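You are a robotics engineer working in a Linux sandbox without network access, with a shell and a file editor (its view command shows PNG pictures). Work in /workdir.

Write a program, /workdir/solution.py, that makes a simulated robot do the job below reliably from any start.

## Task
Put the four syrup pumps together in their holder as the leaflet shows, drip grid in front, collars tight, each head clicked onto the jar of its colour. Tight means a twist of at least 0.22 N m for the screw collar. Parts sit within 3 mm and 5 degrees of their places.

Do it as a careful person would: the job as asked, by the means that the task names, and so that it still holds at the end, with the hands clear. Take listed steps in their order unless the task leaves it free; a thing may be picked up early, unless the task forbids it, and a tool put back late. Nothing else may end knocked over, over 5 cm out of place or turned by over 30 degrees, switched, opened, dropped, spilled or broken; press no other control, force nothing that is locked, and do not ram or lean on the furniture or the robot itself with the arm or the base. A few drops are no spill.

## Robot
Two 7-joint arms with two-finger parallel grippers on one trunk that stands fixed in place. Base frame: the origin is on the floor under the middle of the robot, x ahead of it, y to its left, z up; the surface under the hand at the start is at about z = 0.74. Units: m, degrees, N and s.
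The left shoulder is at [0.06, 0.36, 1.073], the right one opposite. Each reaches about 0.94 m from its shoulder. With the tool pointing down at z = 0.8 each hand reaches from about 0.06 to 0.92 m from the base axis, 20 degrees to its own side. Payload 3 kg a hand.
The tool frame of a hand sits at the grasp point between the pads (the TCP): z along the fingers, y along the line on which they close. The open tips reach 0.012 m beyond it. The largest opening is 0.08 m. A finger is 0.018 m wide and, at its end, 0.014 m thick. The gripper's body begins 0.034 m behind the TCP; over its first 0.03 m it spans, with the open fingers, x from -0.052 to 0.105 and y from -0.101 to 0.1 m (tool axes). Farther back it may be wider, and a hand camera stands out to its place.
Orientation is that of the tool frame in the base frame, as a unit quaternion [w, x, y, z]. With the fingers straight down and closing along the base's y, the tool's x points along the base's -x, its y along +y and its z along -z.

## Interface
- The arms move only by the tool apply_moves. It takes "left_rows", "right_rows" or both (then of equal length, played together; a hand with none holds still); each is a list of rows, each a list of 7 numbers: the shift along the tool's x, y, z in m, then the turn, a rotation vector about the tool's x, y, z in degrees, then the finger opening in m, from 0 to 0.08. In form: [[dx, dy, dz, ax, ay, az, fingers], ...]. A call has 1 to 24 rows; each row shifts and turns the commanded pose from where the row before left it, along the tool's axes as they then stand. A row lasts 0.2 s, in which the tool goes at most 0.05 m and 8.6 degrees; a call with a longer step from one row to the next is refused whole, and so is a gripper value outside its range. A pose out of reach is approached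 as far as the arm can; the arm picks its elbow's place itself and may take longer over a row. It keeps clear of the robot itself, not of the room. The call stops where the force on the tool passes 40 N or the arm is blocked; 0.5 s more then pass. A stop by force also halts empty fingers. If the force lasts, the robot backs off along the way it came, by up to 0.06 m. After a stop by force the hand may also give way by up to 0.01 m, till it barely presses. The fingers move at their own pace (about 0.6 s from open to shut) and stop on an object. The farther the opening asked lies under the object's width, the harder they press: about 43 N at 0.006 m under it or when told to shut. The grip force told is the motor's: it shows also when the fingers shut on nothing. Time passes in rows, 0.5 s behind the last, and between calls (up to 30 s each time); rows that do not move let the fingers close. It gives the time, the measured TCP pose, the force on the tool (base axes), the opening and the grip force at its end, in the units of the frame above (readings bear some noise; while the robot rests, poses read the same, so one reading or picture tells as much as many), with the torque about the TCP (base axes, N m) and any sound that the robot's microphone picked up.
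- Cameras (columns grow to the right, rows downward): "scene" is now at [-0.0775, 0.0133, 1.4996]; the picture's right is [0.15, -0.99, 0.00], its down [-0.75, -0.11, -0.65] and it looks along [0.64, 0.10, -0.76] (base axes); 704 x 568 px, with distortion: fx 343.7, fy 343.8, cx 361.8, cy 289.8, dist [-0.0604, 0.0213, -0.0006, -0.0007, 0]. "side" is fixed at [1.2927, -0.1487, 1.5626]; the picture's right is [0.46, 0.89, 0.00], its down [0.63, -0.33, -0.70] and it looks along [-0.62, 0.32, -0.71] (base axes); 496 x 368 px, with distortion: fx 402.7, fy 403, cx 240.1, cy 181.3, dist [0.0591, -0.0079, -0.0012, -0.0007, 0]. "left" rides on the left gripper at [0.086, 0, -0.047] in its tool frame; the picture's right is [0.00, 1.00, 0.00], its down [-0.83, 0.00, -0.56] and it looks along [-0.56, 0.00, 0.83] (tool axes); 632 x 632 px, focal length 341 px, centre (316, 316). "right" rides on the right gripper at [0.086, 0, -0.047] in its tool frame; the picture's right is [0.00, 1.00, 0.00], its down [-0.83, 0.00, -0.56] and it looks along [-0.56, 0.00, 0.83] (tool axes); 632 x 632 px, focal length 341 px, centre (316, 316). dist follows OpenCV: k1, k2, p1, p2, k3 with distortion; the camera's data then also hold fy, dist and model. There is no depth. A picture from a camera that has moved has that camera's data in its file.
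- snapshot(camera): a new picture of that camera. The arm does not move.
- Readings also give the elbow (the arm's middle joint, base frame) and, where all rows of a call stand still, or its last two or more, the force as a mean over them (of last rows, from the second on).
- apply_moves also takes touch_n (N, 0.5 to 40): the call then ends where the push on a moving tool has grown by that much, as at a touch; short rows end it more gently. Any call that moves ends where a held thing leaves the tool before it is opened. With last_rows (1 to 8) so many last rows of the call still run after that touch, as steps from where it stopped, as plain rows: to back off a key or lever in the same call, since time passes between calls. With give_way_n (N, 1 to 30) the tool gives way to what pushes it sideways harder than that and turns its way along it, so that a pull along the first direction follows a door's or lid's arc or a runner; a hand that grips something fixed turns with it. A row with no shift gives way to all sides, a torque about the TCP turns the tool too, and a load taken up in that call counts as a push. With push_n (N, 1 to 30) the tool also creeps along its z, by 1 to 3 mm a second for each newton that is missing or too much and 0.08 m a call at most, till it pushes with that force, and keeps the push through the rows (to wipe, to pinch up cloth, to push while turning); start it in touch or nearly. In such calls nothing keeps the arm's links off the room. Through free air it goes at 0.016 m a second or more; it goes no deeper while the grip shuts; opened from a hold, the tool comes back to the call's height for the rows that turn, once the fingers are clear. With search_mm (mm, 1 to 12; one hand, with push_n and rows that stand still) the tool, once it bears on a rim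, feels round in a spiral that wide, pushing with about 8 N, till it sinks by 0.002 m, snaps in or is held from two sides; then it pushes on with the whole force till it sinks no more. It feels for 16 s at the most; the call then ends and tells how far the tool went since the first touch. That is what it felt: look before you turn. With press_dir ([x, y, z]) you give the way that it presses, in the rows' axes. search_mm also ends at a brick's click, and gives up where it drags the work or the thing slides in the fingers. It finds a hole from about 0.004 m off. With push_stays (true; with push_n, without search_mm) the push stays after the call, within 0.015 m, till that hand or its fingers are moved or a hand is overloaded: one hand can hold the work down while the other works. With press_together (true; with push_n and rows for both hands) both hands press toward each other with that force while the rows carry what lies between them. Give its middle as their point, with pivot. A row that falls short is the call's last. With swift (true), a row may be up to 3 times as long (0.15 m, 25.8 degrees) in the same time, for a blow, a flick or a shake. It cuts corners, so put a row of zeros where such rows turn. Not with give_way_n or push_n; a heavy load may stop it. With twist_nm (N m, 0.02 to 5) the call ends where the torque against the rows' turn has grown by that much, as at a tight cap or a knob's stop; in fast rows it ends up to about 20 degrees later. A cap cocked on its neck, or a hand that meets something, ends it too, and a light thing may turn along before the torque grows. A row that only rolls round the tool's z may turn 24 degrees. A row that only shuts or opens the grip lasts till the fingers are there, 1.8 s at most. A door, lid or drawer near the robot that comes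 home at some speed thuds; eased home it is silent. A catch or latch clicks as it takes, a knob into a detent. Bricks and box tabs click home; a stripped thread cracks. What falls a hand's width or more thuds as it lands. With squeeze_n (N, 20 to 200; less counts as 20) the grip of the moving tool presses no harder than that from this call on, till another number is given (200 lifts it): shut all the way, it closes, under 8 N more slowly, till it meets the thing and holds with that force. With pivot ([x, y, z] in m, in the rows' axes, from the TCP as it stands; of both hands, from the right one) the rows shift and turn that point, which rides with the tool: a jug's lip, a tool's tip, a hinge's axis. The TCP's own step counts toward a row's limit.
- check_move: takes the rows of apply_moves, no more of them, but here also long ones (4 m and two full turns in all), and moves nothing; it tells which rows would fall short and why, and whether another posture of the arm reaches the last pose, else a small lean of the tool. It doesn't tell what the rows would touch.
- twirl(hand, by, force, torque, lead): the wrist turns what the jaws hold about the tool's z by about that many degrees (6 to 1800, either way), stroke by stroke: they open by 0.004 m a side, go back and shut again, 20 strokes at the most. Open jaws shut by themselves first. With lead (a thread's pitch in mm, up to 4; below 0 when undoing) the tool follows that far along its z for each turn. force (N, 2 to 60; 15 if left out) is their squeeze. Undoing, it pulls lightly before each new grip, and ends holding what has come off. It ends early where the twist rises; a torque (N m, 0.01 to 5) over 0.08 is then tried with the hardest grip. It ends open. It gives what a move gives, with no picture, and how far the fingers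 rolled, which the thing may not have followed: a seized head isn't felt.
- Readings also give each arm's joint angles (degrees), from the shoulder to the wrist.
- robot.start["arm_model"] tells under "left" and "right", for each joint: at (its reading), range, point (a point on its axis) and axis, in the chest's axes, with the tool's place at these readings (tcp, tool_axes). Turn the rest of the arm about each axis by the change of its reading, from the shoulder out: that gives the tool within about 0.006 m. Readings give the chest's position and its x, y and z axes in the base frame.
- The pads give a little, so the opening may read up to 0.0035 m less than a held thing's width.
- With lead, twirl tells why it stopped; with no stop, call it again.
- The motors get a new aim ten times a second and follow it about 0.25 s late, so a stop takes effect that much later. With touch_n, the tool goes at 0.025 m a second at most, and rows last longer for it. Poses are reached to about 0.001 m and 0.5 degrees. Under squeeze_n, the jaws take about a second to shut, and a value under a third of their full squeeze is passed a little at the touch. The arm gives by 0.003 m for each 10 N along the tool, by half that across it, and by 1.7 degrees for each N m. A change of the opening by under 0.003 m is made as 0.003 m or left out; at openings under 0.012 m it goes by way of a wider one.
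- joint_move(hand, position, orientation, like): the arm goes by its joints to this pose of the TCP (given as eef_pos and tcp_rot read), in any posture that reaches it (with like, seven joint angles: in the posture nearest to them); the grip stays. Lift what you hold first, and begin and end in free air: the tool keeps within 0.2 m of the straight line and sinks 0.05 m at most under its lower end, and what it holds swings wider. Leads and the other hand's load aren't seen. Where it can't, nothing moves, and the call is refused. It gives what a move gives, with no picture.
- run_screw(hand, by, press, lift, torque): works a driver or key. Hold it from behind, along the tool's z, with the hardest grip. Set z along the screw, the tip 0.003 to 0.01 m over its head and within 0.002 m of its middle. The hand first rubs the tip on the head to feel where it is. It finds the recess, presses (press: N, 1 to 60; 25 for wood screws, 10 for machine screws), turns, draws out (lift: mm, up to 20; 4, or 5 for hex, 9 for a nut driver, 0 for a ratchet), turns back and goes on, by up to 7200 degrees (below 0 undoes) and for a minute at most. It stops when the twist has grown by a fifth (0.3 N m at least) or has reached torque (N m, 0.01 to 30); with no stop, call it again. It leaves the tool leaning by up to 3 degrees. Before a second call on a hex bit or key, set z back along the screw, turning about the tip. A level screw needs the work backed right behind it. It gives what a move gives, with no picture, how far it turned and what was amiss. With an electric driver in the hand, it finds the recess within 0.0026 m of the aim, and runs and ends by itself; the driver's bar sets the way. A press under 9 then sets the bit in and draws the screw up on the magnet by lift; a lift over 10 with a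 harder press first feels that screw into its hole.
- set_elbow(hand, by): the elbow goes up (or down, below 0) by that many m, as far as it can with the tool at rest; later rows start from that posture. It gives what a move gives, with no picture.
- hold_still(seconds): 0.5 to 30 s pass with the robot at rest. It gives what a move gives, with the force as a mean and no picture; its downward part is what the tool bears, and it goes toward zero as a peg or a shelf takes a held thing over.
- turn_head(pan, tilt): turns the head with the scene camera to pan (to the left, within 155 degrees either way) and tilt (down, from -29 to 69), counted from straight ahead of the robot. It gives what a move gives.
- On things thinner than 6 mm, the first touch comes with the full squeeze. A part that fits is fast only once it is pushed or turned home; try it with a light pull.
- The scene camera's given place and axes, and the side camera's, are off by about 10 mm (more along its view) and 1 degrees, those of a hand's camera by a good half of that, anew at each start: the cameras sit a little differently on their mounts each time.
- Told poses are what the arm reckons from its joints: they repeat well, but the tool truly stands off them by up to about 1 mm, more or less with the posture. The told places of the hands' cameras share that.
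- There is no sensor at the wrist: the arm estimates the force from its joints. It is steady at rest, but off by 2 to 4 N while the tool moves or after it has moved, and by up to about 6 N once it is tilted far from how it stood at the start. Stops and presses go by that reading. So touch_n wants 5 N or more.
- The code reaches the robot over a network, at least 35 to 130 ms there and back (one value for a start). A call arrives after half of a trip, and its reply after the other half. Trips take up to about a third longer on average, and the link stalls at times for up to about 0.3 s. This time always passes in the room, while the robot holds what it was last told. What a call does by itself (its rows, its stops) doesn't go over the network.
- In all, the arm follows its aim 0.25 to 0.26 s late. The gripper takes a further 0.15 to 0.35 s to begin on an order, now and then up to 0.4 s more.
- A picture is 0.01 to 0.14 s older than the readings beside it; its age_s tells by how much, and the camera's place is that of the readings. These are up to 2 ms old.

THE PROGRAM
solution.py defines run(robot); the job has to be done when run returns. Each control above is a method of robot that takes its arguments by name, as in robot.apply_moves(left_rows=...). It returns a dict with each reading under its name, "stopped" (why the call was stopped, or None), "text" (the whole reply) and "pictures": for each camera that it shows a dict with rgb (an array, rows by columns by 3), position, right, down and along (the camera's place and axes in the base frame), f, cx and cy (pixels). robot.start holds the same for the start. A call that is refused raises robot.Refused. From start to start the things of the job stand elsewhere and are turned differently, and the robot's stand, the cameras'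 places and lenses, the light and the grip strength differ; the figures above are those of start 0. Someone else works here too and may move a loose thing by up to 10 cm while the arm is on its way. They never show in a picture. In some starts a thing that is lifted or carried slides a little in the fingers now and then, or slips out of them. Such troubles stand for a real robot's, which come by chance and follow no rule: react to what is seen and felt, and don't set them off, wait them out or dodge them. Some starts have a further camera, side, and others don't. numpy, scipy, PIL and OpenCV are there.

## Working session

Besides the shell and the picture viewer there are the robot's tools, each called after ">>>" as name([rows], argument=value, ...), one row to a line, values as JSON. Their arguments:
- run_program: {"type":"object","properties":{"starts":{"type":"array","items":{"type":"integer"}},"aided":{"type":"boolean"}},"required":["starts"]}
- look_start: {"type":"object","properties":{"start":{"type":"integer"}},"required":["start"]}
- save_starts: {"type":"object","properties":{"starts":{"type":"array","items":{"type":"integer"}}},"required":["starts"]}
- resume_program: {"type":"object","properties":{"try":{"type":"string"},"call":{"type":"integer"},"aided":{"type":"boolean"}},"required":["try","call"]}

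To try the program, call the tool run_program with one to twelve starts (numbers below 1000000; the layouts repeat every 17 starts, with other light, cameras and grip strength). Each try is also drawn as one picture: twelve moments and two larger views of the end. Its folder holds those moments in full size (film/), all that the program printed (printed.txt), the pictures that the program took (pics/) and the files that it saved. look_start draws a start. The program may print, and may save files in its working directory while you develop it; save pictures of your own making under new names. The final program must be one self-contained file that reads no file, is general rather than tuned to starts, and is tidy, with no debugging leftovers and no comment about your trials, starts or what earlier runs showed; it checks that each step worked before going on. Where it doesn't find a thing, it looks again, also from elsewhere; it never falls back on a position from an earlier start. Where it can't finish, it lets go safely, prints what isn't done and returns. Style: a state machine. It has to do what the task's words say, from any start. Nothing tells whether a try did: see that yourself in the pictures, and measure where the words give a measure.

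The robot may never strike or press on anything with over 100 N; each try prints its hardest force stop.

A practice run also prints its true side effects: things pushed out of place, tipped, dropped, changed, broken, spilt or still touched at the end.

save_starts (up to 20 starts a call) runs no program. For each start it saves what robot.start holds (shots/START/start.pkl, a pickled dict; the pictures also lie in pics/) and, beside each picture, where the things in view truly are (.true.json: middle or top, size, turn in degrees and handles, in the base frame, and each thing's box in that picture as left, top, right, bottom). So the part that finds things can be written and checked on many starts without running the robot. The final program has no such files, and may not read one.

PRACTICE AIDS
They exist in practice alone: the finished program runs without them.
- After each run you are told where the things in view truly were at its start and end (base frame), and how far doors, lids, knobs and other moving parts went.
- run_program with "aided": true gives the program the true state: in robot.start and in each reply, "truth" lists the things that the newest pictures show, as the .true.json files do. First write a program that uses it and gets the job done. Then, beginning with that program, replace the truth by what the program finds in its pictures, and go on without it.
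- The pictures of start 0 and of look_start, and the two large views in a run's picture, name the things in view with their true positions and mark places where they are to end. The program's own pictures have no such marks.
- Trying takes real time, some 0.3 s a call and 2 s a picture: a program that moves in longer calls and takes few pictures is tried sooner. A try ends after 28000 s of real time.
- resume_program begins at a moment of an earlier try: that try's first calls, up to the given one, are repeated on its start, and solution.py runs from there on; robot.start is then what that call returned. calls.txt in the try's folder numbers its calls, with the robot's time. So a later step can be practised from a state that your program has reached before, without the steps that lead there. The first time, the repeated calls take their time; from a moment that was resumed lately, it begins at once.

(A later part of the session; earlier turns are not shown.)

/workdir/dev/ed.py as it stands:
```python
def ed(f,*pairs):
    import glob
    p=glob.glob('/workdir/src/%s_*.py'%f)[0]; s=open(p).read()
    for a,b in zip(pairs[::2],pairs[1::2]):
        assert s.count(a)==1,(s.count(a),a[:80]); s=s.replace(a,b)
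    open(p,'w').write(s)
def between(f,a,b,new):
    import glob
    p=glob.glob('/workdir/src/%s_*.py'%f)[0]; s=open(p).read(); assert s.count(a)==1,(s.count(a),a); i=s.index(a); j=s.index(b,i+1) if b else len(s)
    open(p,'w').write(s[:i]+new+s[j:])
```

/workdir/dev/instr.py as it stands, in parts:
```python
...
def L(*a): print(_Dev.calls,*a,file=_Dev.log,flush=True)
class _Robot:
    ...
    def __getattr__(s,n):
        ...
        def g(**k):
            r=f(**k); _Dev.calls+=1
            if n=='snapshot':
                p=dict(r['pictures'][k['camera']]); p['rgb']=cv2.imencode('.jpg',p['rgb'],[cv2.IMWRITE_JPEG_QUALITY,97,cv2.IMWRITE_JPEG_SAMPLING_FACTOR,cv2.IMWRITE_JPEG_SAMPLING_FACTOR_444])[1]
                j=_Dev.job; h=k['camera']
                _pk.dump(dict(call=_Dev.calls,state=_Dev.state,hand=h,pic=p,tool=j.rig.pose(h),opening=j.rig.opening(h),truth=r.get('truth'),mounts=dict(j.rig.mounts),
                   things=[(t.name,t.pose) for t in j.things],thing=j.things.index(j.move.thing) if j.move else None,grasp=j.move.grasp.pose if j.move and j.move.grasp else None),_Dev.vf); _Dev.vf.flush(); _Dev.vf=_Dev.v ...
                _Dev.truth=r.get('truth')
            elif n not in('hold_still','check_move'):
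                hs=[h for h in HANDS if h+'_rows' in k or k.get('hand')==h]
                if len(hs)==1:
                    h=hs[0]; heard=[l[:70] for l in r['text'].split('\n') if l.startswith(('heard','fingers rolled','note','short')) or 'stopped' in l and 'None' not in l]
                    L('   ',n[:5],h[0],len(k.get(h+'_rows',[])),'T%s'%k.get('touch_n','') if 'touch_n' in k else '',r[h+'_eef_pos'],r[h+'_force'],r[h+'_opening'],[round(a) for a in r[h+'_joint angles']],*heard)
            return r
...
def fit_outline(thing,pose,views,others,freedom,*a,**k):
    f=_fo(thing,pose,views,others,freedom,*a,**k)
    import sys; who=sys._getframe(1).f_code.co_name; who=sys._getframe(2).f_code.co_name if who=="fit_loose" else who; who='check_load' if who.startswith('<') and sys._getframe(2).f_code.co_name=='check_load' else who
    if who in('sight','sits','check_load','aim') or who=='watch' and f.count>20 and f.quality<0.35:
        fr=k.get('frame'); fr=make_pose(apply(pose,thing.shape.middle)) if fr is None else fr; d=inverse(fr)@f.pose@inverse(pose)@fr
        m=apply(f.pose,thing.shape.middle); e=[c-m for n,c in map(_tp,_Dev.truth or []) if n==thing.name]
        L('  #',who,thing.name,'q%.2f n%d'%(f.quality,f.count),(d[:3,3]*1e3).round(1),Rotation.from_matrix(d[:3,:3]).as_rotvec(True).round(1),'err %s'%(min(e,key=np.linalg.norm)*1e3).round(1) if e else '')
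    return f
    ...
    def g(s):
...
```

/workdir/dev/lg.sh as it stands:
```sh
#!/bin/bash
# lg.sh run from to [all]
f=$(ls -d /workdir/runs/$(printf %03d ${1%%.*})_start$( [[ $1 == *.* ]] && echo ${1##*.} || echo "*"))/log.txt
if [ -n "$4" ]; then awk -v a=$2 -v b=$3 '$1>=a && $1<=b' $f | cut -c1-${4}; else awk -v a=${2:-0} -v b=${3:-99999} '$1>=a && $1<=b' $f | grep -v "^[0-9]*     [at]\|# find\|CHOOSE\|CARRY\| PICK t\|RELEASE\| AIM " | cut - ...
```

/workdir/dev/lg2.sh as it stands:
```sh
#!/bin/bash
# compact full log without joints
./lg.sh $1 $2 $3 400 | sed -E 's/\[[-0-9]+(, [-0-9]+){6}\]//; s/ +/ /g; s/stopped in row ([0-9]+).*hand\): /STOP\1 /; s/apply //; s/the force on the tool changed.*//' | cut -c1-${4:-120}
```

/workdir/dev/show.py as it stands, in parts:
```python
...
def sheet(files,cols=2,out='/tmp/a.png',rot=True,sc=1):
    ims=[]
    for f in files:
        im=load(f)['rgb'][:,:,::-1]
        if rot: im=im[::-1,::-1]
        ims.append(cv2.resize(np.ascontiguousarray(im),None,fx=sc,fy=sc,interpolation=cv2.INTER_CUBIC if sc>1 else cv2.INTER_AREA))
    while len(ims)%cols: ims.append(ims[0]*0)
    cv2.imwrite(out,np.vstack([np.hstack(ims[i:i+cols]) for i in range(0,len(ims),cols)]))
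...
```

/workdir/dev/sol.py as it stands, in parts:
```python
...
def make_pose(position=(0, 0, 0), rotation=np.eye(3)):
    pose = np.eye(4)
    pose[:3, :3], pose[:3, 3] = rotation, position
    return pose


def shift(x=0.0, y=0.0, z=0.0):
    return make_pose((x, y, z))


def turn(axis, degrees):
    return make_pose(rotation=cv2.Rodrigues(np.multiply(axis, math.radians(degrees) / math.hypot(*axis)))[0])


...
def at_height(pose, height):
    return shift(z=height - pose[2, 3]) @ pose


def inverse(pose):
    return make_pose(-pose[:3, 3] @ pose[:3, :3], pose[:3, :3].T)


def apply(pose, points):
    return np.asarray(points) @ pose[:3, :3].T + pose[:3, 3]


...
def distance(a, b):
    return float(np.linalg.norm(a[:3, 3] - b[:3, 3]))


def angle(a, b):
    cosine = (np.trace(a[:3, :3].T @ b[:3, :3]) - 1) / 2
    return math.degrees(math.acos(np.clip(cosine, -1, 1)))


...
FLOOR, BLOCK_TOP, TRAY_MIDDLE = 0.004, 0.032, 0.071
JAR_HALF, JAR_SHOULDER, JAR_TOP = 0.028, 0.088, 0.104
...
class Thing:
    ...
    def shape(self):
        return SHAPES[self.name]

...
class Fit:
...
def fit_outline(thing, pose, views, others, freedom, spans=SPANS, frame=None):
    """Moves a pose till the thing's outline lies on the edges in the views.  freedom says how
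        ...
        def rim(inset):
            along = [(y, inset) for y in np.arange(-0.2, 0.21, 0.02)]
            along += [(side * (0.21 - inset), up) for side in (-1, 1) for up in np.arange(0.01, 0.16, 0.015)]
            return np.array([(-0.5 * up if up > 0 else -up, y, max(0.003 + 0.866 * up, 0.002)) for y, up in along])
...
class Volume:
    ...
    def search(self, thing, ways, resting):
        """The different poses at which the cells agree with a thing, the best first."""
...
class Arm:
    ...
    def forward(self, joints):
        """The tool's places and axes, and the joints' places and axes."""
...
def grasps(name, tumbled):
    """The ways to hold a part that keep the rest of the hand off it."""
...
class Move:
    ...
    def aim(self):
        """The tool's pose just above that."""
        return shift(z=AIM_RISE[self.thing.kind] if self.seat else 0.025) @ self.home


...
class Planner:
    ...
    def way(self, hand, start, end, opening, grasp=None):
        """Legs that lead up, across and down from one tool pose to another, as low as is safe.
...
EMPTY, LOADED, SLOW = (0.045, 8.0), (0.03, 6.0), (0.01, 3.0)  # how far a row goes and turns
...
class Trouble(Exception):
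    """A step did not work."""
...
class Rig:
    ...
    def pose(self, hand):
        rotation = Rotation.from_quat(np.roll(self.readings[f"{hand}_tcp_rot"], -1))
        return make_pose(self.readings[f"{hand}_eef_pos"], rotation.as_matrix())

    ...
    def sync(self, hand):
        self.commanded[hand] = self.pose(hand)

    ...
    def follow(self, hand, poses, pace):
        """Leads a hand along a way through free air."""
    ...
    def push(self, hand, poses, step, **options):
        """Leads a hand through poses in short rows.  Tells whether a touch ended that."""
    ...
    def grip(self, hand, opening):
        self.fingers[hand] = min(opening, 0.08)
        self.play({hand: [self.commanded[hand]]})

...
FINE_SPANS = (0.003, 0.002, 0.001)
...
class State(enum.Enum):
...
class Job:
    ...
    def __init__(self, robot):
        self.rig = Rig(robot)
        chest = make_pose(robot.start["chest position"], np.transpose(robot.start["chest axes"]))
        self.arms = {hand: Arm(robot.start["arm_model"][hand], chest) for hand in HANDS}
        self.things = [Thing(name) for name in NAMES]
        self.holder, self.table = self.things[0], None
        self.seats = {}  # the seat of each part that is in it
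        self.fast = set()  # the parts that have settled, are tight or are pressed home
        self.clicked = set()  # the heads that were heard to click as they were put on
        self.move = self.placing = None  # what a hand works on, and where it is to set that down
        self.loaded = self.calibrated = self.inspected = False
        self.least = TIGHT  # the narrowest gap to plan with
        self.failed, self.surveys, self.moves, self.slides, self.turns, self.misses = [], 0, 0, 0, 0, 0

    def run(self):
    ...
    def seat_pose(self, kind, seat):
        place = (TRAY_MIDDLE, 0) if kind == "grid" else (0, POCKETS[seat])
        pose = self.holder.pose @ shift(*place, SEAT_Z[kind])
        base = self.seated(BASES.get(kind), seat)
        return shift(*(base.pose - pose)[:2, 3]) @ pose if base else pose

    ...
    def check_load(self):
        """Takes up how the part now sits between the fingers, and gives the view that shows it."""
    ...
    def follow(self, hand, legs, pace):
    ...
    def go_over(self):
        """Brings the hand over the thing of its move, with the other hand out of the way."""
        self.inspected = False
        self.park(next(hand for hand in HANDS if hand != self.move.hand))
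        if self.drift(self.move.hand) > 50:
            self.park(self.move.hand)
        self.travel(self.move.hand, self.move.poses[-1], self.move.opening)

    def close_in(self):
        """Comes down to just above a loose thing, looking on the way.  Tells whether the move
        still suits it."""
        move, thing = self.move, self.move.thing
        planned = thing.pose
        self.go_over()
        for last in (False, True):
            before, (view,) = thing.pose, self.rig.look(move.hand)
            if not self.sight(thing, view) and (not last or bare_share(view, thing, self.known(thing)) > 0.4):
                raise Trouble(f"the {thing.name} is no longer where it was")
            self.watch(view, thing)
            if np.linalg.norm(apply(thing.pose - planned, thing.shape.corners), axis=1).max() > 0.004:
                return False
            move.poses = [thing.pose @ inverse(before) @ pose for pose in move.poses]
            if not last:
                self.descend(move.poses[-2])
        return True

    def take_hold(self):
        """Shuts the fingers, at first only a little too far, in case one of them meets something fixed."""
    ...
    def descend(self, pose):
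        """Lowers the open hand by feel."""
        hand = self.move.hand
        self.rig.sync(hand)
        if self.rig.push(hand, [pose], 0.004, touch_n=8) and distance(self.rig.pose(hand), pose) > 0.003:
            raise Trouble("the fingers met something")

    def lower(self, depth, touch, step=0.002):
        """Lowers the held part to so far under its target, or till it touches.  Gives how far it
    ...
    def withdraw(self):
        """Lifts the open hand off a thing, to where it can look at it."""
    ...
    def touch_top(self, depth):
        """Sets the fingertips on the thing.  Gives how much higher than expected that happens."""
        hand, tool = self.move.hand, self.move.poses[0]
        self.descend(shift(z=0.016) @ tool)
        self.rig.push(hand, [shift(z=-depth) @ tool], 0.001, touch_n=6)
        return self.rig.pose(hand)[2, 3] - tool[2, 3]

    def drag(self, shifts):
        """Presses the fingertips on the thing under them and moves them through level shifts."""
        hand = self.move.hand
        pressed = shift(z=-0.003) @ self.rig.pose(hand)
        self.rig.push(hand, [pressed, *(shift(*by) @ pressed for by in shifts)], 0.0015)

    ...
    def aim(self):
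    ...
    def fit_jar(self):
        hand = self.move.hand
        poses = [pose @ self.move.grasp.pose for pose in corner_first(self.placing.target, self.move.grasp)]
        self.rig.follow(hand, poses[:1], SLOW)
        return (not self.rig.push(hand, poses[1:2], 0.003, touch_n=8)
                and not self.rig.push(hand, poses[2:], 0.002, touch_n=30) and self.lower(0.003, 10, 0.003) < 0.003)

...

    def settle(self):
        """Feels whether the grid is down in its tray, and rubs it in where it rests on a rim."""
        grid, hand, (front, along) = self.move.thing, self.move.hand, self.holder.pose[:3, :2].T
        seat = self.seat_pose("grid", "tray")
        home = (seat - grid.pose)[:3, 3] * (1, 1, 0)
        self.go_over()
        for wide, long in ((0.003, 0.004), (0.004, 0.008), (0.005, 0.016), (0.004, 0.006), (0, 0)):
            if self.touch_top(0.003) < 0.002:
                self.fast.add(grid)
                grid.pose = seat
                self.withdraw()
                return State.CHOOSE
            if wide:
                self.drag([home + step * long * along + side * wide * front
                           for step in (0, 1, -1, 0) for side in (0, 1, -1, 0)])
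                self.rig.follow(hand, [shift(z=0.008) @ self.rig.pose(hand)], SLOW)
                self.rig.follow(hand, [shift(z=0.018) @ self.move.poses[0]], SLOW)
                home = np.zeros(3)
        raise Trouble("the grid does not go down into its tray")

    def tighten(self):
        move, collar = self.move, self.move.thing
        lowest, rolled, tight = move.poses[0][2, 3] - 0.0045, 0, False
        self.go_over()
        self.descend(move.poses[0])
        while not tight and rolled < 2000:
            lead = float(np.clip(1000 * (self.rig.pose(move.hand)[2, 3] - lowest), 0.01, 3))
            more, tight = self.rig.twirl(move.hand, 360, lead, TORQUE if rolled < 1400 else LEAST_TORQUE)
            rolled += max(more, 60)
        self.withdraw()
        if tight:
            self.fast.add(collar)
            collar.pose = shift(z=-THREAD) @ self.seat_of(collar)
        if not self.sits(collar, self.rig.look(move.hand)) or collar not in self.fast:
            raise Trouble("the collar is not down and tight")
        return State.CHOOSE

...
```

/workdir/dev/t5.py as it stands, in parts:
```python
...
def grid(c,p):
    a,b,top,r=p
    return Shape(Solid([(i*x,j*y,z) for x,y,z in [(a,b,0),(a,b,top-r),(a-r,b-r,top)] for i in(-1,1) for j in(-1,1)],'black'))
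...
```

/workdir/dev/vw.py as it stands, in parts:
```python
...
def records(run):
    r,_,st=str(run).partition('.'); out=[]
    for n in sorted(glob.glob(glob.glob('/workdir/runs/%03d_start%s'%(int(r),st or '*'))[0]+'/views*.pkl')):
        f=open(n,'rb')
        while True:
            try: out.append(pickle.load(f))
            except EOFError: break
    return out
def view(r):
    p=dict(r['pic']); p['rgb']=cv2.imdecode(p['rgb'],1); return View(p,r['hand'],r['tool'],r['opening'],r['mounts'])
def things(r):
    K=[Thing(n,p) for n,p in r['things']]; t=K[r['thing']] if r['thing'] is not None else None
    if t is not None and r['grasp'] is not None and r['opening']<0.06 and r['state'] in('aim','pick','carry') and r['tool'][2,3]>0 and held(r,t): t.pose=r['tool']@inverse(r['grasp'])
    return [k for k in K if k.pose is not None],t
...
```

```bash
cd /workdir/dev; ./lg2.sh 39.49 104 147 150; ./lg2.sh 39.49 305 333 170; sed -n 228p ../runs/039_start49/log.txt
```

```text
104 FIT t204 left grid
105 l 3 [0.6318, -0.0001, 0.8083] [-1.3, -0.6, -2.1] 0.0498 
106 l 8 T8 [0.6317, 0.0, 0.7879] [-2.6, -0.3, -4.0] 0.0498 
107 l 2 T8 [0.6344, 0.0, 0.787] [-2.4, 0.3, -3.9] 0.0498 
107 RELEASE t209 left grid
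108 l 1 [0.6345, 0.0, 0.7872] [-2.5, 0.6, -2.7] 0.0738 
109 l 12 [0.6311, -0.0001, 0.8894] [-0.5, -0.2, -2.6] 0.0738 
111 CHOOSE t214
111 plan SETTLE left grid [0.634 0.001 0.776] lean0 c0.0 cpu0
111 SETTLE t214 left grid
112 l 13 [0.6343, 0.0003, 0.8901] [-1.4, 0.2, -1.7] 0.0397 
113 set_e l 0 [0.6343, 0.0004, 0.89] [-2.3, 0.3, -1.4] 0.0397 
114 l 24 T8 [0.6344, 0.0006, 0.7961] [-2.1, 0.1, -2.4] 0.0397 
115 l 1 T8 [0.6347, 0.0009, 0.7919] [-2.6, -0.3, -2.4] 0.0397 
116 l 20 T6 [0.6351, -0.0, 0.7805] [-2.4, -0.5, -2.2] 0.0398 STOP18 
117 l 24 [0.6333, -0.0013, 0.7804] [-3.9, 2.8, 4.6] 0.0394 
118 l 24 [0.6324, 0.002, 0.7808] [0.1, 2.2, 4.4] 0.0397 
119 l 9 [0.6343, 0.001, 0.7803] [0.1, 0.4, 3.4] 0.0397 
120 l 3 [0.6325, 0.0015, 0.7852] [-2.8, 0.1, -3.2] 0.0397 
121 l 3 [0.6346, 0.0005, 0.7938] [-2.4, 0.4, -2.0] 0.0397 
122 l 1 T8 [0.6348, 0.0004, 0.7919] [-1.9, 0.6, -2.1] 0.0397 
123 l 20 T6 [0.6348, 0.0002, 0.7804] [-3.3, 0.5, -0.8] 0.0397 STOP17 
124 l 24 [0.6339, -0.0059, 0.7803] [0.4, 2.5, 3.6] 0.0402 
125 l 24 [0.6319, 0.0076, 0.7806] [1.2, -2.8, 3.7] 0.0394 
126 l 24 [0.6379, 0.0007, 0.7798] [-3.3, -0.9, 5.9] 0.0397 
127 l 3 [0.6362, 0.0005, 0.7799] [0.8, -0.9, 4.5] 0.0398 
128 l 3 [0.6342, 0.0016, 0.7854] [-1.8, -1.4, -1.4] 0.0397 
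129 l 3 [0.6342, 0.0006, 0.7938] [-2.4, -1.1, -1.5] 0.0397 
130 l 1 T8 [0.6355, -0.0004, 0.7927] [-3.1, -0.8, -1.8] 0.0397 
131 l 20 T6 [0.6356, -0.0003, 0.7801] [-1.9, -0.7, -0.3] 0.0397 STOP16 
132 l 24 [0.6368, -0.0049, 0.7801] [-2.8, 5.5, 4.2] 0.0402 
133 l 24 [0.6357, -0.0144, 0.7801] [0.6, -4.7, 3.8] 0.0394 
134 l 24 [0.6325, 0.015, 0.7804] [0.0, -3.3, 3.7] 0.0394 
135 l 24 [0.6341, 0.0011, 0.7802] [0.9, 1.6, 4.8] 0.04 
136 l 12 [0.6381, -0.0001, 0.7795] [1.2, -1.0, 4.5] 0.0398 
137 l 3 [0.6358, 0.0002, 0.7851] [-2.2, 0.3, -2.9] 0.0397 
138 l 3 [0.6345, 0.0006, 0.7939] [-1.8, 1.0, -1.8] 0.0397 
139 l 1 T8 [0.6346, 0.0009, 0.7921] [-1.6, -0.1, -1.7] 0.0397 
140 l 20 T6 [0.6346, 0.0007, 0.7804] [-1.9, 0.5, -1.5] 0.0397 STOP15 
141 l 24 [0.633, -0.0041, 0.7806] [-2.7, 4.4, 4.9] 0.0392 
142 l 24 [0.6366, 0.0059, 0.7801] [-4.7, 0.7, 5.5] 0.0398 
143 l 20 [0.6365, 0.0002, 0.7801] [-0.1, 1.2, 4.7] 0.0397 
144 l 3 [0.634, 0.0006, 0.7849] [-2.3, 0.3, -1.7] 0.0397 
145 l 3 [0.6347, 0.0004, 0.7946] [-2.1, -0.3, -2.2] 0.0397 
146 l 1 T8 [0.6346, 0.0007, 0.7917] [-2.6, -1.0, -1.5] 0.0397 
147 l 20 T6 [0.6354, 0.0003, 0.7802] [-1.4, 0.4, 0.5] 0.0397 STOP16 
147 !!! TROUBLE the grid does not go down into its tray
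147 RECOVER t327 left grid
305 # watch purple jar q0.26 n58 [0. 0. 0.] [0. 0. 0.] 
306 l 8 T8 [0.8107, 0.272, 0.8203] [-1.1, -1.8, -1.0] 0.0698 
307 l 1 [0.8107, 0.2721, 0.8203] [-1.1, -1.9, -1.4] 0.056 
308 l 5 [0.8105, 0.2725, 0.8503] [-1.8, -1.5, -2.5] 0.056 
310 CARRY t658 left red jar
311 l 5 [0.8109, 0.2719, 0.9263] [-3.9, 1.5, -2.6] 0.056 
312 l 8 [0.706, 0.1356, 0.9264] [-0.5, 0.4, -2.2] 0.056 
313 l 4 [0.7058, 0.1355, 0.8695] [-1.8, -0.2, -1.4] 0.056 
313 AIM t663 left red jar
314 l 2 [0.7058, 0.1355, 0.87] [-1.7, -0.1, -1.3] 0.056 
316 FIT t665 left red jar
317 l 5 [0.7127, 0.1416, 0.867] [-0.9, -2.1, -3.3] 0.056 
318 l 5 T8 [0.7124, 0.1412, 0.8549] [-1.0, -1.8, -2.7] 0.056 
319 l 22 T30 [0.7138, 0.1408, 0.852] [0.0, -0.2, 0.3] 0.0558 STOP14 the force on the tool passed its limit 
320 l 4 [0.713, 0.1415, 0.8691] [-1.5, 1.0, -2.2] 0.0557 
320 AIM t674 left red jar
321 l 4 [0.7051, 0.1353, 0.8699] [-2.1, 0.4, -1.9] 0.0557 
324 l 3 [0.7048, 0.1359, 0.8718] [-3.2, 0.8, -1.7] 0.0557 
326 FIT t679 left red jar
327 l 5 [0.7115, 0.1423, 0.8689] [-1.8, 1.3, -1.1] 0.0557 
328 l 5 T8 [0.7117, 0.1426, 0.8569] [-0.8, 1.4, -1.5] 0.0557 
329 l 23 T30 [0.7047, 0.1367, 0.8433] [-1.3, -0.2, -3.0] 0.0557 
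330 l 8 T10 [0.7051, 0.1356, 0.8268] [-1.9, 1.7, 2.6] 0.0557 
330 RELEASE t690 left red jar
331 l 1 [0.7051, 0.1355, 0.8268] [-0.5, 1.0, -1.6] 0.0797 
332 l 9 [0.7043, 0.1354, 0.8944] [-3.0, -0.2, -3.4] 0.0797 
319     apply l 22 T30 [0.7138, 0.1408, 0.852] [0.0, -0.2, 0.3] 0.0558 [0, 43, 22, 91, -13, 51, 25] stopped in row 14 (left hand): the force on the tool passed its limit 
```

```bash
cd /workdir/runs; grep -H "passed its limit" */log.txt | cut -c1-200 | head -40; echo; grep -c "T30" 03[39]_*/log.txt | tr '\n' ' '; echo; grep -h "T30" 0[23]*/log.txt | grep stopped | cut -c1-220 | head -20; sed -n 317,322p 039_start49/calls.txt; grep -il "hardest" */* 2>/dev/null | grep -v solution | head -3
```

```text
022_start7/log.txt:222     apply l 21  [0.6616, -0.0955, 0.8515] [-1.0, 0.4, -1.9] 0.0562 [27, 61, 20, 56, -19, 74, -45] stopped in row 7 (left hand): the force on the tool passed its limit a
022_start7/log.txt:222 !!! TROUBLE the hand was stopped: stopped in row 7 (left hand): the force on the tool passed its limit at 40 N (the readings are from after the stop); the commanded pose is now 
028_start1/log.txt:211     apply r 1  [0.6102, 0.0124, 0.7828] [-2.1, 0.7, 0.2] 0.0116 [51, 43, -16, 105, -24, 26, -28] stopped in row 1 (right hand): the force on the tool passed its limit 
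028_start1/log.txt:211 !!! TROUBLE the hand was stopped: stopped in row 1 (right hand): the force on the tool passed its limit at 127 N (the readings are from after the stop); the commanded pose is no
028_start8/log.txt:228     apply l 1  [0.7401, 0.0462, 0.7947] [2.3, -2.6, 0.4] 0.0035 [16, 71, 9, 45, 10, 78, 109] stopped in row 1 (left hand): the force on the tool passed its limit a
028_start8/log.txt:228 !!! TROUBLE the hand was stopped: stopped in row 1 (left hand): the force on the tool passed its limit at 50 N (the readings are from after the stop); the commanded pose is now 
032_start20/log.txt:584     apply l 22 T30 [0.6623, 0.086, 0.8521] [-0.5, -0.2, -1.5] 0.0555 [7, 41, 22, 93, -20, 57, -53] stopped in row 12 (left hand): the force on the tool passed its limit 
032_start25/log.txt:339     apply l 23  [0.712, 0.0416, 0.7755] [0.0, -0.9, 3.7] 0.04 [13, 56, 16, 79, -19, 48, -144] stopped in row 19 (left hand): the force on the tool passed its limit 
032_start25/log.txt:339 !!! TROUBLE the hand was stopped: stopped in row 19 (left hand): the force on the tool passed its limit at 40 N (the readings are from after the stop); the commanded pose is no
032_start32/log.txt:393     apply l 23 T30 [0.7154, -0.0371, 0.8579] [-2.7, -0.1, -1.4] 0.0561 [44, 46, -16, 96, -26, 9, 62] stopped in row 12 (left hand): the force on the tool passed its limit 
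032_start32/log.txt:655     apply r 22 T30 [0.6971, -0.0364, 0.852] [-2.3, 1.3, 0.4] 0.0558 [35, 43, -9, 88, 1, 46, -61] stopped in row 13 (right hand): the force on the tool passed its limit
033_start37/log.txt:157     apply l 22 T30 [0.6608, 0.0859, 0.8514] [2.5, 1.5, -2.0] 0.0555 [22, 38, 4, 96, -6, 52, -61] stopped in row 13 (left hand): the force on the tool passed its limit 
036_start40/log.txt:253     apply l 1  [0.7673, 0.5001, 0.8192] [0.3, 0.0, 0.1] 0.0559 [-10, 48, -1, 83, 2, 48, 3] stopped in row 1 (left hand): the force on the tool passed its limit a
036_start40/log.txt:253 !!! TROUBLE the hand was stopped: stopped in row 1 (left hand): the force on the tool passed its limit at 40 N (the readings are from after the stop); the commanded pose is now
036_start6/log.txt:248     apply l 22 T30 [0.6645, -0.0287, 0.8524] [-1.7, -1.0, 1.0] 0.0556 [23, 46, 11, 83, -3, 53, 33] stopped in row 13 (left hand): the force on the tool passed its limit 
039_start49/log.txt:319     apply l 22 T30 [0.7138, 0.1408, 0.852] [0.0, -0.2, 0.3] 0.0558 [0, 43, 22, 91, -13, 51, 25] stopped in row 14 (left hand): the force on the tool passed its limit 

033_start34/log.txt:4 033_start35/log.txt:5 033_start36/log.txt:4 033_start37/log.txt:5 033_start38/log.txt:4 033_start39/log.txt:4 033_start40/log.txt:0 033_start41/log.txt:4 033_start42/log.txt:4 033_start43/log.txt:4 039_start44/log.txt:0 039_start45/log.txt:4 039_start46/log.txt:4 039_start47/log.txt:4 039_start48/log.txt:4 039_start49/log.txt:5 039_start50/log.txt:4 039_start51/log.txt:4 039_start52/log.txt:4 039_start53/log.txt:7 039_start54/log.txt:4 039_start55/log.txt:5 
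584     apply l 22 T30 [0.6623, 0.086, 0.8521] [-0.5, -0.2, -1.5] 0.0555 [7, 41, 22, 93, -20, 57, -53] stopped in row 12 (left hand): the force on the tool passed its limit 
393     apply l 23 T30 [0.7154, -0.0371, 0.8579] [-2.7, -0.1, -1.4] 0.0561 [44, 46, -16, 96, -26, 9, 62] stopped in row 12 (left hand): the force on the tool passed its limit 
655     apply r 22 T30 [0.6971, -0.0364, 0.852] [-2.3, 1.3, 0.4] 0.0558 [35, 43, -9, 88, 1, 46, -61] stopped in row 13 (right hand): the force on the tool passed its limit
157     apply l 22 T30 [0.6608, 0.0859, 0.8514] [2.5, 1.5, -2.0] 0.0555 [22, 38, 4, 96, -6, 52, -61] stopped in row 13 (left hand): the force on the tool passed its limit 
248     apply l 22 T30 [0.6645, -0.0287, 0.8524] [-1.7, -1.0, 1.0] 0.0556 [23, 46, 11, 83, -3, 53, 33] stopped in row 13 (left hand): the force on the tool passed its limit 
319     apply l 22 T30 [0.7138, 0.1408, 0.852] [0.0, -0.2, 0.3] 0.0558 [0, 43, 22, 91, -13, 51, 25] stopped in row 14 (left hand): the force on the tool passed its limit 
317 666.9 s apply_moves
318 668.5 s apply_moves
319 671.9 s apply_moves
320 673.7 s apply_moves
321 675.1 s apply_moves
322 676.3 s hold_still
009_start7/log.pkl
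009_start7/printed.txt
011_start24/log.pkl
```

```bash
cd /workdir/dev; ./lg2.sh 39.49 265 298 110 | grep "T6\|SETTLE"; ./lg2.sh 39.46 93 288 110 | grep "T6\|SETTLE"; python - <<'E'
from vw import *
ims=[]
for run,cs in (('39.49',(104,111)),('39.46',(93,100))):
    R={r['call']:r for r in records(run)}
    for c in cs:
        r=R[c]; v=view(r); ims.append(np.ascontiguousarray((255*(v.rgb/255.)**0.6).astype(np.uint8)))
sheet(ims,2)
E
```

```text
265 plan SETTLE right grid [0.634 0.001 0.776] lean0 c0.0 cpu0
265 SETTLE t534 right grid
273 r 20 T6 [0.6362, -0.0009, 0.7803] [0.7, -1.2, -1.3] 0.0397 STOP14 
280 r 20 T6 [0.6348, 0.001, 0.7807] [0.1, -0.6, -0.6] 0.0397 STOP16 
288 r 20 T6 [0.6353, 0.0008, 0.7805] [-0.2, -0.9, 0.8] 0.0397 STOP15 
297 r 20 T6 [0.6342, 0.0011, 0.7756] [0.6, -1.0, 0.1] 0.0397 STOP20 
100 plan SETTLE right grid [0.585 0.15 0.776] lean0 c0.0 cpu0
100 SETTLE t199 right grid
106 r 20 T6 [0.5854, 0.1502, 0.7803] [0.3, 1.3, -0.2] 0.04 STOP16 
113 r 20 T6 [0.5855, 0.1492, 0.7799] [-1.1, -1.1, 0.0] 0.04 STOP17 
121 r 20 T6 [0.5859, 0.1506, 0.78] [0.0, -0.6, 0.9] 0.04 STOP17 
130 r 20 T6 [0.5857, 0.15, 0.7799] [0.1, -0.9, -0.9] 0.04 STOP17 
137 r 20 T6 [0.5862, 0.1505, 0.7797] [0.5, -1.9, -0.1] 0.04 STOP16 
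178 plan SETTLE right grid [0.585 0.15 0.776] lean0 c0.0 cpu0
178 SETTLE t363 right grid
183 r 20 T6 [0.5865, 0.1511, 0.78] [-1.7, -1.1, -0.1] 0.04 STOP17 
190 r 20 T6 [0.5852, 0.1501, 0.7802] [-0.2, -1.7, -1.6] 0.0398 STOP16 
198 r 20 T6 [0.5854, 0.1504, 0.7799] [-0.6, -3.3, -1.7] 0.04 STOP18 
207 r 20 T6 [0.5858, 0.1502, 0.7799] [-1.3, 0.1, -1.6] 0.04 STOP18 
214 r 20 T6 [0.5861, 0.1502, 0.7799] [-2.4, 0.5, -2.3] 0.04 STOP16 
254 plan SETTLE left grid [0.585 0.15 0.776] lean0 c0.0 cpu0
254 SETTLE t523 left grid
263 l 20 T6 [0.5864, 0.1505, 0.7805] [0.6, 0.1, -0.1] 0.0396 STOP15 
270 l 20 T6 [0.5856, 0.1494, 0.7809] [1.4, -0.3, -0.7] 0.0396 STOP14 
278 l 20 T6 [0.5856, 0.1498, 0.7808] [-0.2, 0.3, -1.2] 0.0396 STOP16 
287 l 20 T6 [0.5853, 0.1498, 0.7758] [2.2, 1.5, -1.3] 0.0396 STOP20 
```

View /tmp/a.png

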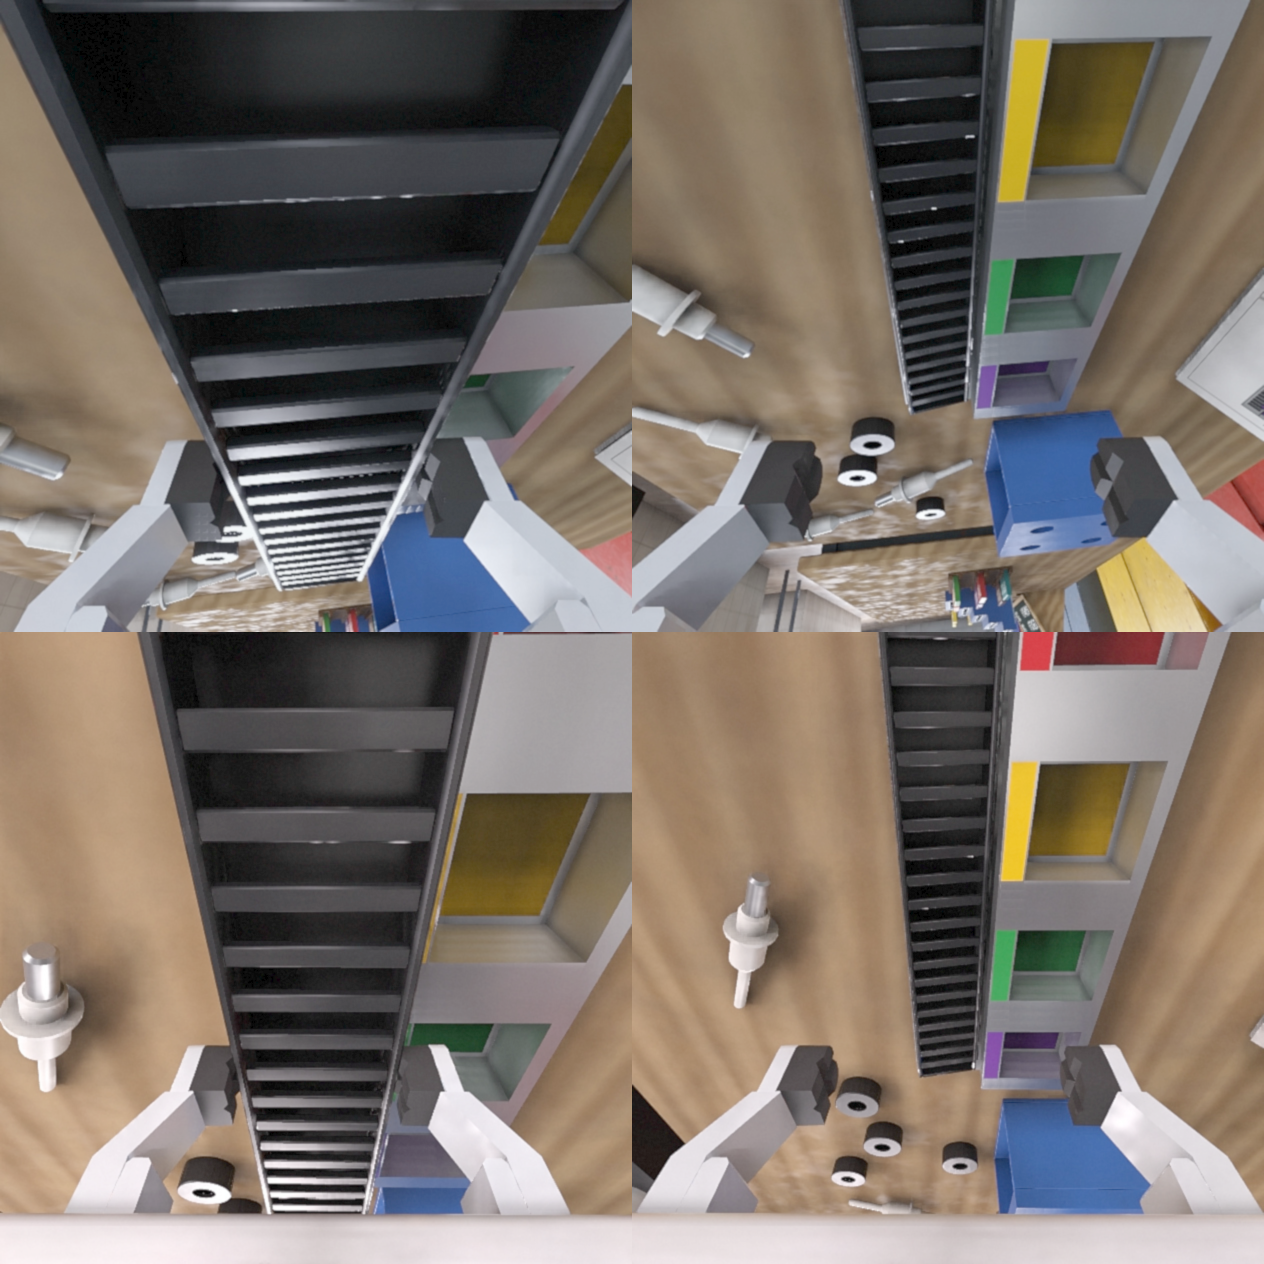

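```bash
cd /workdir/dev; cat > g1.py <<'E'
from vw import *
def rel(run,a,b):
    R=[r for r in records(run) if a<=r['call']<=b]
    V=[view(r) for r in R]; K,_=things(R[-1]); g=next(k for k in K if k.name=='grid'); H=K[0].pose
    seat=H@shift(TRAY_MIDDLE,0,FLOOR); out=[]
    for st in (np.eye(4),shift(z=.004)@turn(Y,9),shift(z=.004)@turn(Y,-9),shift(0,.003,.004)@turn(X,1.4),shift(0,-.003,.004)@turn(X,-1.4)):
        f=fit_outline(g,seat@st,V,[k for k in K if k is not g],(0.003,0.003,0.003,6,6,3),(0.005,*FINE_SPANS))
        o=inverse(seat)@f.pose; out.append((round(f.quality,2),(o[:3,3]*1e3).round(1).tolist(),Rotation.from_matrix(o[:3,:3]).as_rotvec(True).round(1).tolist()))
    print(run,a,b,'known',((inverse(seat)@g.pose)[:3,3]*1e3).round(1),*sorted(out,reverse=True)[:2])
if __name__=='__main__':
    for run,a,b in (('39.49',111,111),('39.49',149,188),('39.49',227,265),('39.46',100,100),('39.46',139,178),('39.46',216,254),('39.46',319,358)): rel(run,a,b)
E
python g1.py; cd ../runs; for d in 033_* 039_*; do echo -n "$d: "; awk '/ SETTLE t/{s=1} / CHOOSE| RECOVER/{s=0} s&&/T6/{gsub(/\]/,"",$8); printf "%s ",$8}' $d/log.txt; echo; done
```

```text
39.49 111 111 known [0. 0. 0.] (0.63, [1.3, 0.0, 4.8], [-0.5, -9.5, -0.2]) (0.6, [2.2, 0.2, -0.3], [1.3, -0.3, 1.1])
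39.49 149 188 known [-1.9  0.3  0. ] (0.73, [5.2, 0.5, 3.5], [0.2, -8.1, -0.0]) (0.68, [2.5, 0.2, 5.7], [-0.2, 9.2, -0.3])
39.49 227 265 known [ 0.  -1.6  0. ] (0.77, [5.4, 0.4, 3.1], [-0.0, -8.7, 0.1]) (0.71, [2.7, 0.3, 5.2], [0.1, 8.7, 0.0])
39.46 100 100 known [0. 0. 0.] (0.88, [2.7, 0.5, -0.5], [0.8, 1.2, 0.4]) (0.73, [1.0, 0.2, 3.7], [-0.5, 6.4, 0.1])
39.46 139 178 known [-1.4  0.3  0. ] (0.85, [5.4, 0.6, 4.0], [0.3, -8.5, -0.0]) (0.84, [4.9, 0.5, 4.3], [0.3, -5.6, -0.0])
39.46 216 254 known [-0.7  2.8  0. ] (0.8, [4.7, 0.6, 3.6], [0.1, -6.8, 0.0]) (0.8, [4.6, 0.6, 3.8], [0.2, -7.0, 0.0])
39.46 319 358 known [0. 0. 0.] (0.84, [2.0, -0.5, -0.3], [-0.1, -16.6, -0.0]) (0.74, [0.5, -0.8, -1.7], [0.1, -1.6, 0.0])
033_start34: 0.7756 
033_start35: 0.7748 
033_start36: 0.7801 0.7753 
033_start37: 0.775 
033_start38: 0.7811 0.7759 
033_start39: 0.7805 0.7758 
033_start40: 0.7809 0.7803 0.7807 0.7803 
033_start41: 0.7808 0.7808 0.7753 
033_start42: 0.7799 0.7754 
033_start43: 0.7806 0.781 0.7755 
039_start44: 
039_start45: 0.7795 0.7747 
039_start46: 0.7803 0.7799 0.78 0.7799 0.7797 0.78 0.7802 0.7799 0.7799 0.7799 0.7805 0.7809 0.7808 0.7758 
039_start47: 0.7757 
039_start48: 0.7801 0.7756 
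039_start49: 0.7805 0.7804 0.7801 0.7804 0.7802 0.7803 0.7803 0.7804 0.7802 0.7806 0.7803 0.7807 0.7805 0.7756 
039_start50: 0.7753 
039_start51: 0.7803 0.7753 
039_start52: 0.7759 
039_start53: 0.7756 
039_start54: 0.7808 0.7805 0.7806 0.7756 
039_start55: 0.7798 0.7755 
```

```bash
cd /workdir/dev; cat ed.py mk.py; cat smoke.py | head -30; cat xd.py | head -20
```

```text
def ed(f,*pairs):
    import glob
    p=glob.glob('/workdir/src/%s_*.py'%f)[0]; s=open(p).read()
    for a,b in zip(pairs[::2],pairs[1::2]):
        assert s.count(a)==1,(s.count(a),a[:80]); s=s.replace(a,b)
    open(p,'w').write(s)
def between(f,a,b,new):
    import glob
    p=glob.glob('/workdir/src/%s_*.py'%f)[0]; s=open(p).read(); assert s.count(a)==1,(s.count(a),a); i=s.index(a); j=s.index(b,i+1) if b else len(s)
    open(p,'w').write(s[:i]+new+s[j:])
# mk.py [clean] | [run call state] [extra.py]
import sys,glob,pickle,base64,zlib
src=''.join(open(f).read() for f in sorted(glob.glob('/workdir/src/?_*.py'))); a=sys.argv[1:]
if a[:1]!=['clean']:
    src+=open('/workdir/dev/instr.py').read()
    if a and a[0][0].isdigit():
        r,_,st=a[0].partition('.'); d=glob.glob('/workdir/runs/%03d_start%s'%(int(r),st or '*'))[0]; S=pickle.load(open(d+'/states.pkl','rb'))
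        src+='RESUME=(%d,%r,%r)\n'%(int(a[1]),a[2],base64.b64encode(zlib.compress(S[int(a[1]),a[2]])).decode()); a=a[3:]; print(d)
    for f in a: src+=open(f).read() if f.endswith('.py') else f+'\n'
open('/workdir/solution.py','w').write(src); compile(src,'s','exec')
# runs solution.py against a perfect fake robot that replays the survey pictures of ds/s0; close views fail, so it only checks for crashes early on
import sys,os,pickle,numpy as np,tempfile
sys.path.insert(0,'/workdir/dev'); from data import views as raw
from scipy.spatial.transform import Rotation as Ro
class Done(BaseException): pass
class Fake:
    class Refused(Exception): pass
    def __init__(s):
        s.start=pickle.load(open('/workdir/shots/0/start.pkl','rb')); s.r={k:v for k,v in s.start.items() if k!='pictures'}; s.r.update(stopped=None,text=''); s.n=0
        s.P={h:[p for p in raw('/workdir/ds/s0.pkl') if p['hand']==h] for h in('left','right')}; s.k={'left':0,'right':0}
    def tick(s):
        s.n+=1
        if s.n>int(sys.argv[1]) if len(sys.argv)>1 else s.n>45: raise Done()
        return dict(s.r)
    def apply_moves(s,**k):
        for h in('left','right'):
            for row in k.get(h+'_rows',[]):
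                R=Ro.from_quat(np.roll(s.r[h+'_tcp_rot'],-1)); s.r[h+'_eef_pos']=(np.array(s.r[h+'_eef_pos'])+R.apply(row[:3])).tolist()
                s.r[h+'_tcp_rot']=np.roll((R*Ro.from_rotvec(row[3:6],degrees=True)).as_quat(),1).tolist(); s.r[h+'_opening']=row[6]
        return s.tick()
    def snapshot(s,camera):
        p=s.P[camera][s.k[camera]%len(s.P[camera])]; s.k[camera]+=1; r=s.tick(); r['pictures']={camera:p}; return r
    def __getattr__(s,n): return lambda **k: s.tick()
os.chdir(tempfile.mkdtemp()); G={'__name__':'sol'}; import types; m=types.ModuleType('sol'); sys.modules['sol']=m
exec(compile(open('/workdir/solution.py').read(),'solution.py','exec'),m.__dict__)
try: m.run(Fake())
except Done: print('smoke ok')
if os.path.exists('log.txt'): print(*[l[:110] for l in open('log.txt') if 'plan' in l or 'TROUBLE' in l][:3],sep='')
MAXS=16; MAXT=6000; MOST_SURVEYS=16
DROPS=dict(collar=2,head=2)
def HOOK(j):
    left=dict(DROPS); done=set(); R=np.random.default_rng(int(abs(j.rig.readings['right_eef_pos'][1])*1e4))
    def follow(hand,legs,pace):
        t=j.move.thing if j.move else None
        if pace is LOADED and _Dev.state=='carry' and j.placing.seat and left.get(t.kind,0)>0 and id(t) not in done:
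            left[t.kind]-=1; done.add(id(t)); n=R.integers(1,max(2,int(len(legs[1])*0.7)))
            Job.follow(j,hand,[legs[0],legs[1][:n+1]],pace)
            if t.kind in('collar','head','jar'):
                p=j.rig.pose(hand); j.rig.follow(hand,[shift(z=0.02)@p@turn(Y,R.uniform(-1,0.3)*35)],LOADED)
            j.rig.grip(hand,j.move.grasp.width+0.016); j.rig.grip(hand,0); L('DROPPED',t.name,j.rig.pose(hand)[:3,3])
            raise Trouble('dropped on purpose')
        Job.follow(j,hand,legs,pace)
    j.follow=follow
    def log_truth(name):
        f=getattr(Job,name)
        def g():
            r=f(j); T=[(n,c,t.get('tilt')) for t in (_Dev.truth or []) for n,c in [_tp(t)]]
            L('  @',[(n,c.round(3).tolist(),tl) for n,c,tl in T if tl and tl>10 and n!='body']); return r
```

```bash
cd /workdir/dev; cp -r ../src src_run039; python - <<'E'
from ed import *
ed('g',
'''        self.failed, self.surveys, self.moves, self.slides, self.turns, self.misses = [], 0, 0, 0, 0, 0
''','''        self.failed = []  # the moves that did not work
        self.surveys = self.moves = self.replans = self.slides = self.turns = self.misses = 0
''',
'''        """Comes down to just above a loose thing, looking on the way.  Tells whether the move
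        still suits it."""''','''        """Comes down to just above a loose thing, looking on the way.  Tells whether the move
        still suits it, and gets less particular where the looks keep disagreeing."""''',
'''            if np.linalg.norm(apply(thing.pose - planned, thing.shape.corners), axis=1).max() > 0.004:
                return False
''','''            off = np.linalg.norm(apply(thing.pose - planned, thing.shape.corners), axis=1).max()
            if off > 0.004 * max(1, self.replans):
                self.replans += 1
                return False
''',
'''                self.descend(move.poses[-2])
        return True
''','''                self.descend(move.poses[-2])
        self.replans = 0
        return True
''')
between('g','    def settle(self):','    def tighten(self):','''    def settle(self):
        """Feels whether the grid is down in its tray, and rubs it in where it rests on a rim.  The
        block stops it at the back, so the strokes lead there and only a part of the way forward."""
        grid, hand, (front, along) = self.move.thing, self.move.hand, self.holder.pose[:3, :2].T
        seat = self.seat_pose("grid", "tray")
        home = (seat - grid.pose)[:3, 3] @ along
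        self.go_over()
        for stroke in (0.004, 0.008, 0.016, 0.006, 0):
            if self.touch_top(0.003) < 0.002:
                self.fast.add(grid)
                grid.pose = seat
                self.withdraw()
                return State.CHOOSE
            if stroke:
                self.drag([(home + side * stroke) * along - back * front
                           for side in (0, 1, -1, 0) for back in (0.003, 0.01, 0.003)])
                self.rig.follow(hand, [shift(z=0.008) @ self.rig.pose(hand)], SLOW)
                self.rig.follow(hand, [shift(z=0.018) @ self.move.poses[0]], SLOW)
                home = 0
        raise Trouble("the grid does not go down into its tray")

''')
E
sed -i 's/heard=\[l\[:70\]/heard=[l[:90]/; s/who=sys._getframe(2).f_code.co_name if who=="fit_loose" else who;/fr_=sys._getframe(1)\n    while fr_.f_code.co_name in("fit_loose","any_way_round","<listcomp>"): fr_=fr_.f_back\n    who=fr_.f_code.co_name;/; s/{.turns.:0,/{"replans":0,/' instr.py; grep -n "fr_" instr.py | cut -c1-260
cat > xj.py <<'E'
# jar insertion trials
STEPS=("jar","grid","body","collar","head"); NTR=45; VARS=('v0','v1','v2')
import re as _re
def HOOK(j):
    j.in_the_way=lambda t,k: False
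    R=np.random.default_rng(int(abs(j.rig.readings['right_eef_pos'][1])*1e4)); rig=j.rig; ev=[]
    play=rig.play
    def p2(runs,**o):
        r=play(runs,**o); s=rig.readings['stopped']
        if s and 'limit' in s: ev.append('SPIKE%s@%s'%(_re.search(r'limit at (\d+)',s).group(1),_re.search(r'row (\d+)',s).group(1)))
        return r
    rig.play=p2
    def cposes(steps):
        target,grasp=j.placing.target,j.move.grasp
        stiff=target[:3,:3]@np.rint(grasp.pose[:3,1]); soft=np.cross(stiff,Z); corner=make_pose(target[:3,3]+JAR_HALF*(soft+stiff))
        return [shift(*((a*soft+b*stiff+up*Z)/1000+(BLOCK_TOP-FLOOR)*Z))@corner@turn(np.cross(Z,soft+stiff),tilt)@inverse(corner)@target@grasp.pose for a,b,up,tilt in steps],soft,stiff,inverse(target@grasp.pose)@corner
    def v0(): return j.fit_jar()
    def v1():
        h=j.move.hand; P,soft,stiff,c=cposes(((-4,-4,8,10),(-4,-4,-4.2,10),(2.5,-2,-4.2,10),(2.5,2.5,-4.2,10)))
        rig.follow(h,P[:1],SLOW)
        if rig.push(h,P[1:2],0.003,touch_n=8) or rig.push(h,P[2:],0.002,touch_n=30): ev.append('early'); return False
        d=((rig.pose(h)-P[-1])@c)[:3,3]*1e3; a,b=2.5+d@soft,2.5+d@stiff; f=np.array(rig.readings[h+'_force']); ev.append('a%.1f b%.1f f%.0f,%.0f'%(a,b,f@soft,f@stiff))
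        a-=0.8; b-=1.2
        P=cposes(((a,b,-4.2,10),(a,b,-4.2,0),(a,b,-12,0)))[0]
        if rig.push(h,P,0.002,touch_n=10): ev.append('touch'+_re.search(r'row (\d+)',rig.readings['stopped']).group(1)); return False
        return j.lower(0.003,10,0.003)<0.003
    def v2():
        h=j.move.hand; base=j.placing.target; up=BLOCK_TOP-FLOOR
        for k,(x,y) in enumerate(((0,0),(1,1),(-1,-1),(1,-1),(-1,1))):
            j.placing.target=base@shift(0.001*x,0.001*y); rig.follow(h,[shift(z=up+0.005)@j.placing.home],SLOW)
            if j.lower(0.006-up,6,0.002)<up-0.003: ev.append('peck%d'%k); return j.lower(0.003,10,0.003)<0.003
        return False
    def fit():
        h=j.move.hand; base=j.placing.target; g0=j.move.grasp; V=dict(v0=v0,v1=v1,v2=v2); bad=0
        g0=min(grasps(j.move.thing.name,False),key=lambda g:distance(g.pose,g0.pose)+angle(g.pose,g0.pose)/1e3)
        for n in range(NTR):
            name=VARS[n%len(VARS)]; e=R.normal(size=3)*(0.4,0.4,0.6); ev.clear()
            j.placing.target=base@shift(e[0]/1e3,e[1]/1e3)@turn(Z,e[2]); ok=V[name]()
            L('TRIAL',name,'ok' if ok else 'MISS',e.round(1),*ev)
            j.placing.target=base
            if ok:
                rig.sync(h); rig.grip(h,0.068); j.move.grasp=j.placing.grasp=g0; rig.follow(h,[j.placing.home],SLOW); rig.grip(h,0.048); rig.fingers[h]=0
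            rig.follow(h,[at_height(rig.pose(h),j.placing.aim[2,3]),j.placing.aim],SLOW); j.check_load()
        return State.END
    j.fit=fit
E
python mk.py xj.py; python smoke.py
```

```text
36:    import sys; who=sys._getframe(1).f_code.co_name; fr_=sys._getframe(1)
37:    while fr_.f_code.co_name in("fit_loose","any_way_round","<listcomp>"): fr_=fr_.f_back
38:    who=fr_.f_code.co_name; who='check_load' if who.startswith('<') and sys._getframe(2).f_code.co_name=='check_load' else who
smoke ok
37   plan PICK left yellow jar [0.787 0.358 0.82 ] lean0 c0.0 [ 0.  0. 80.] skew0 yellow c0.1 cpu1
```

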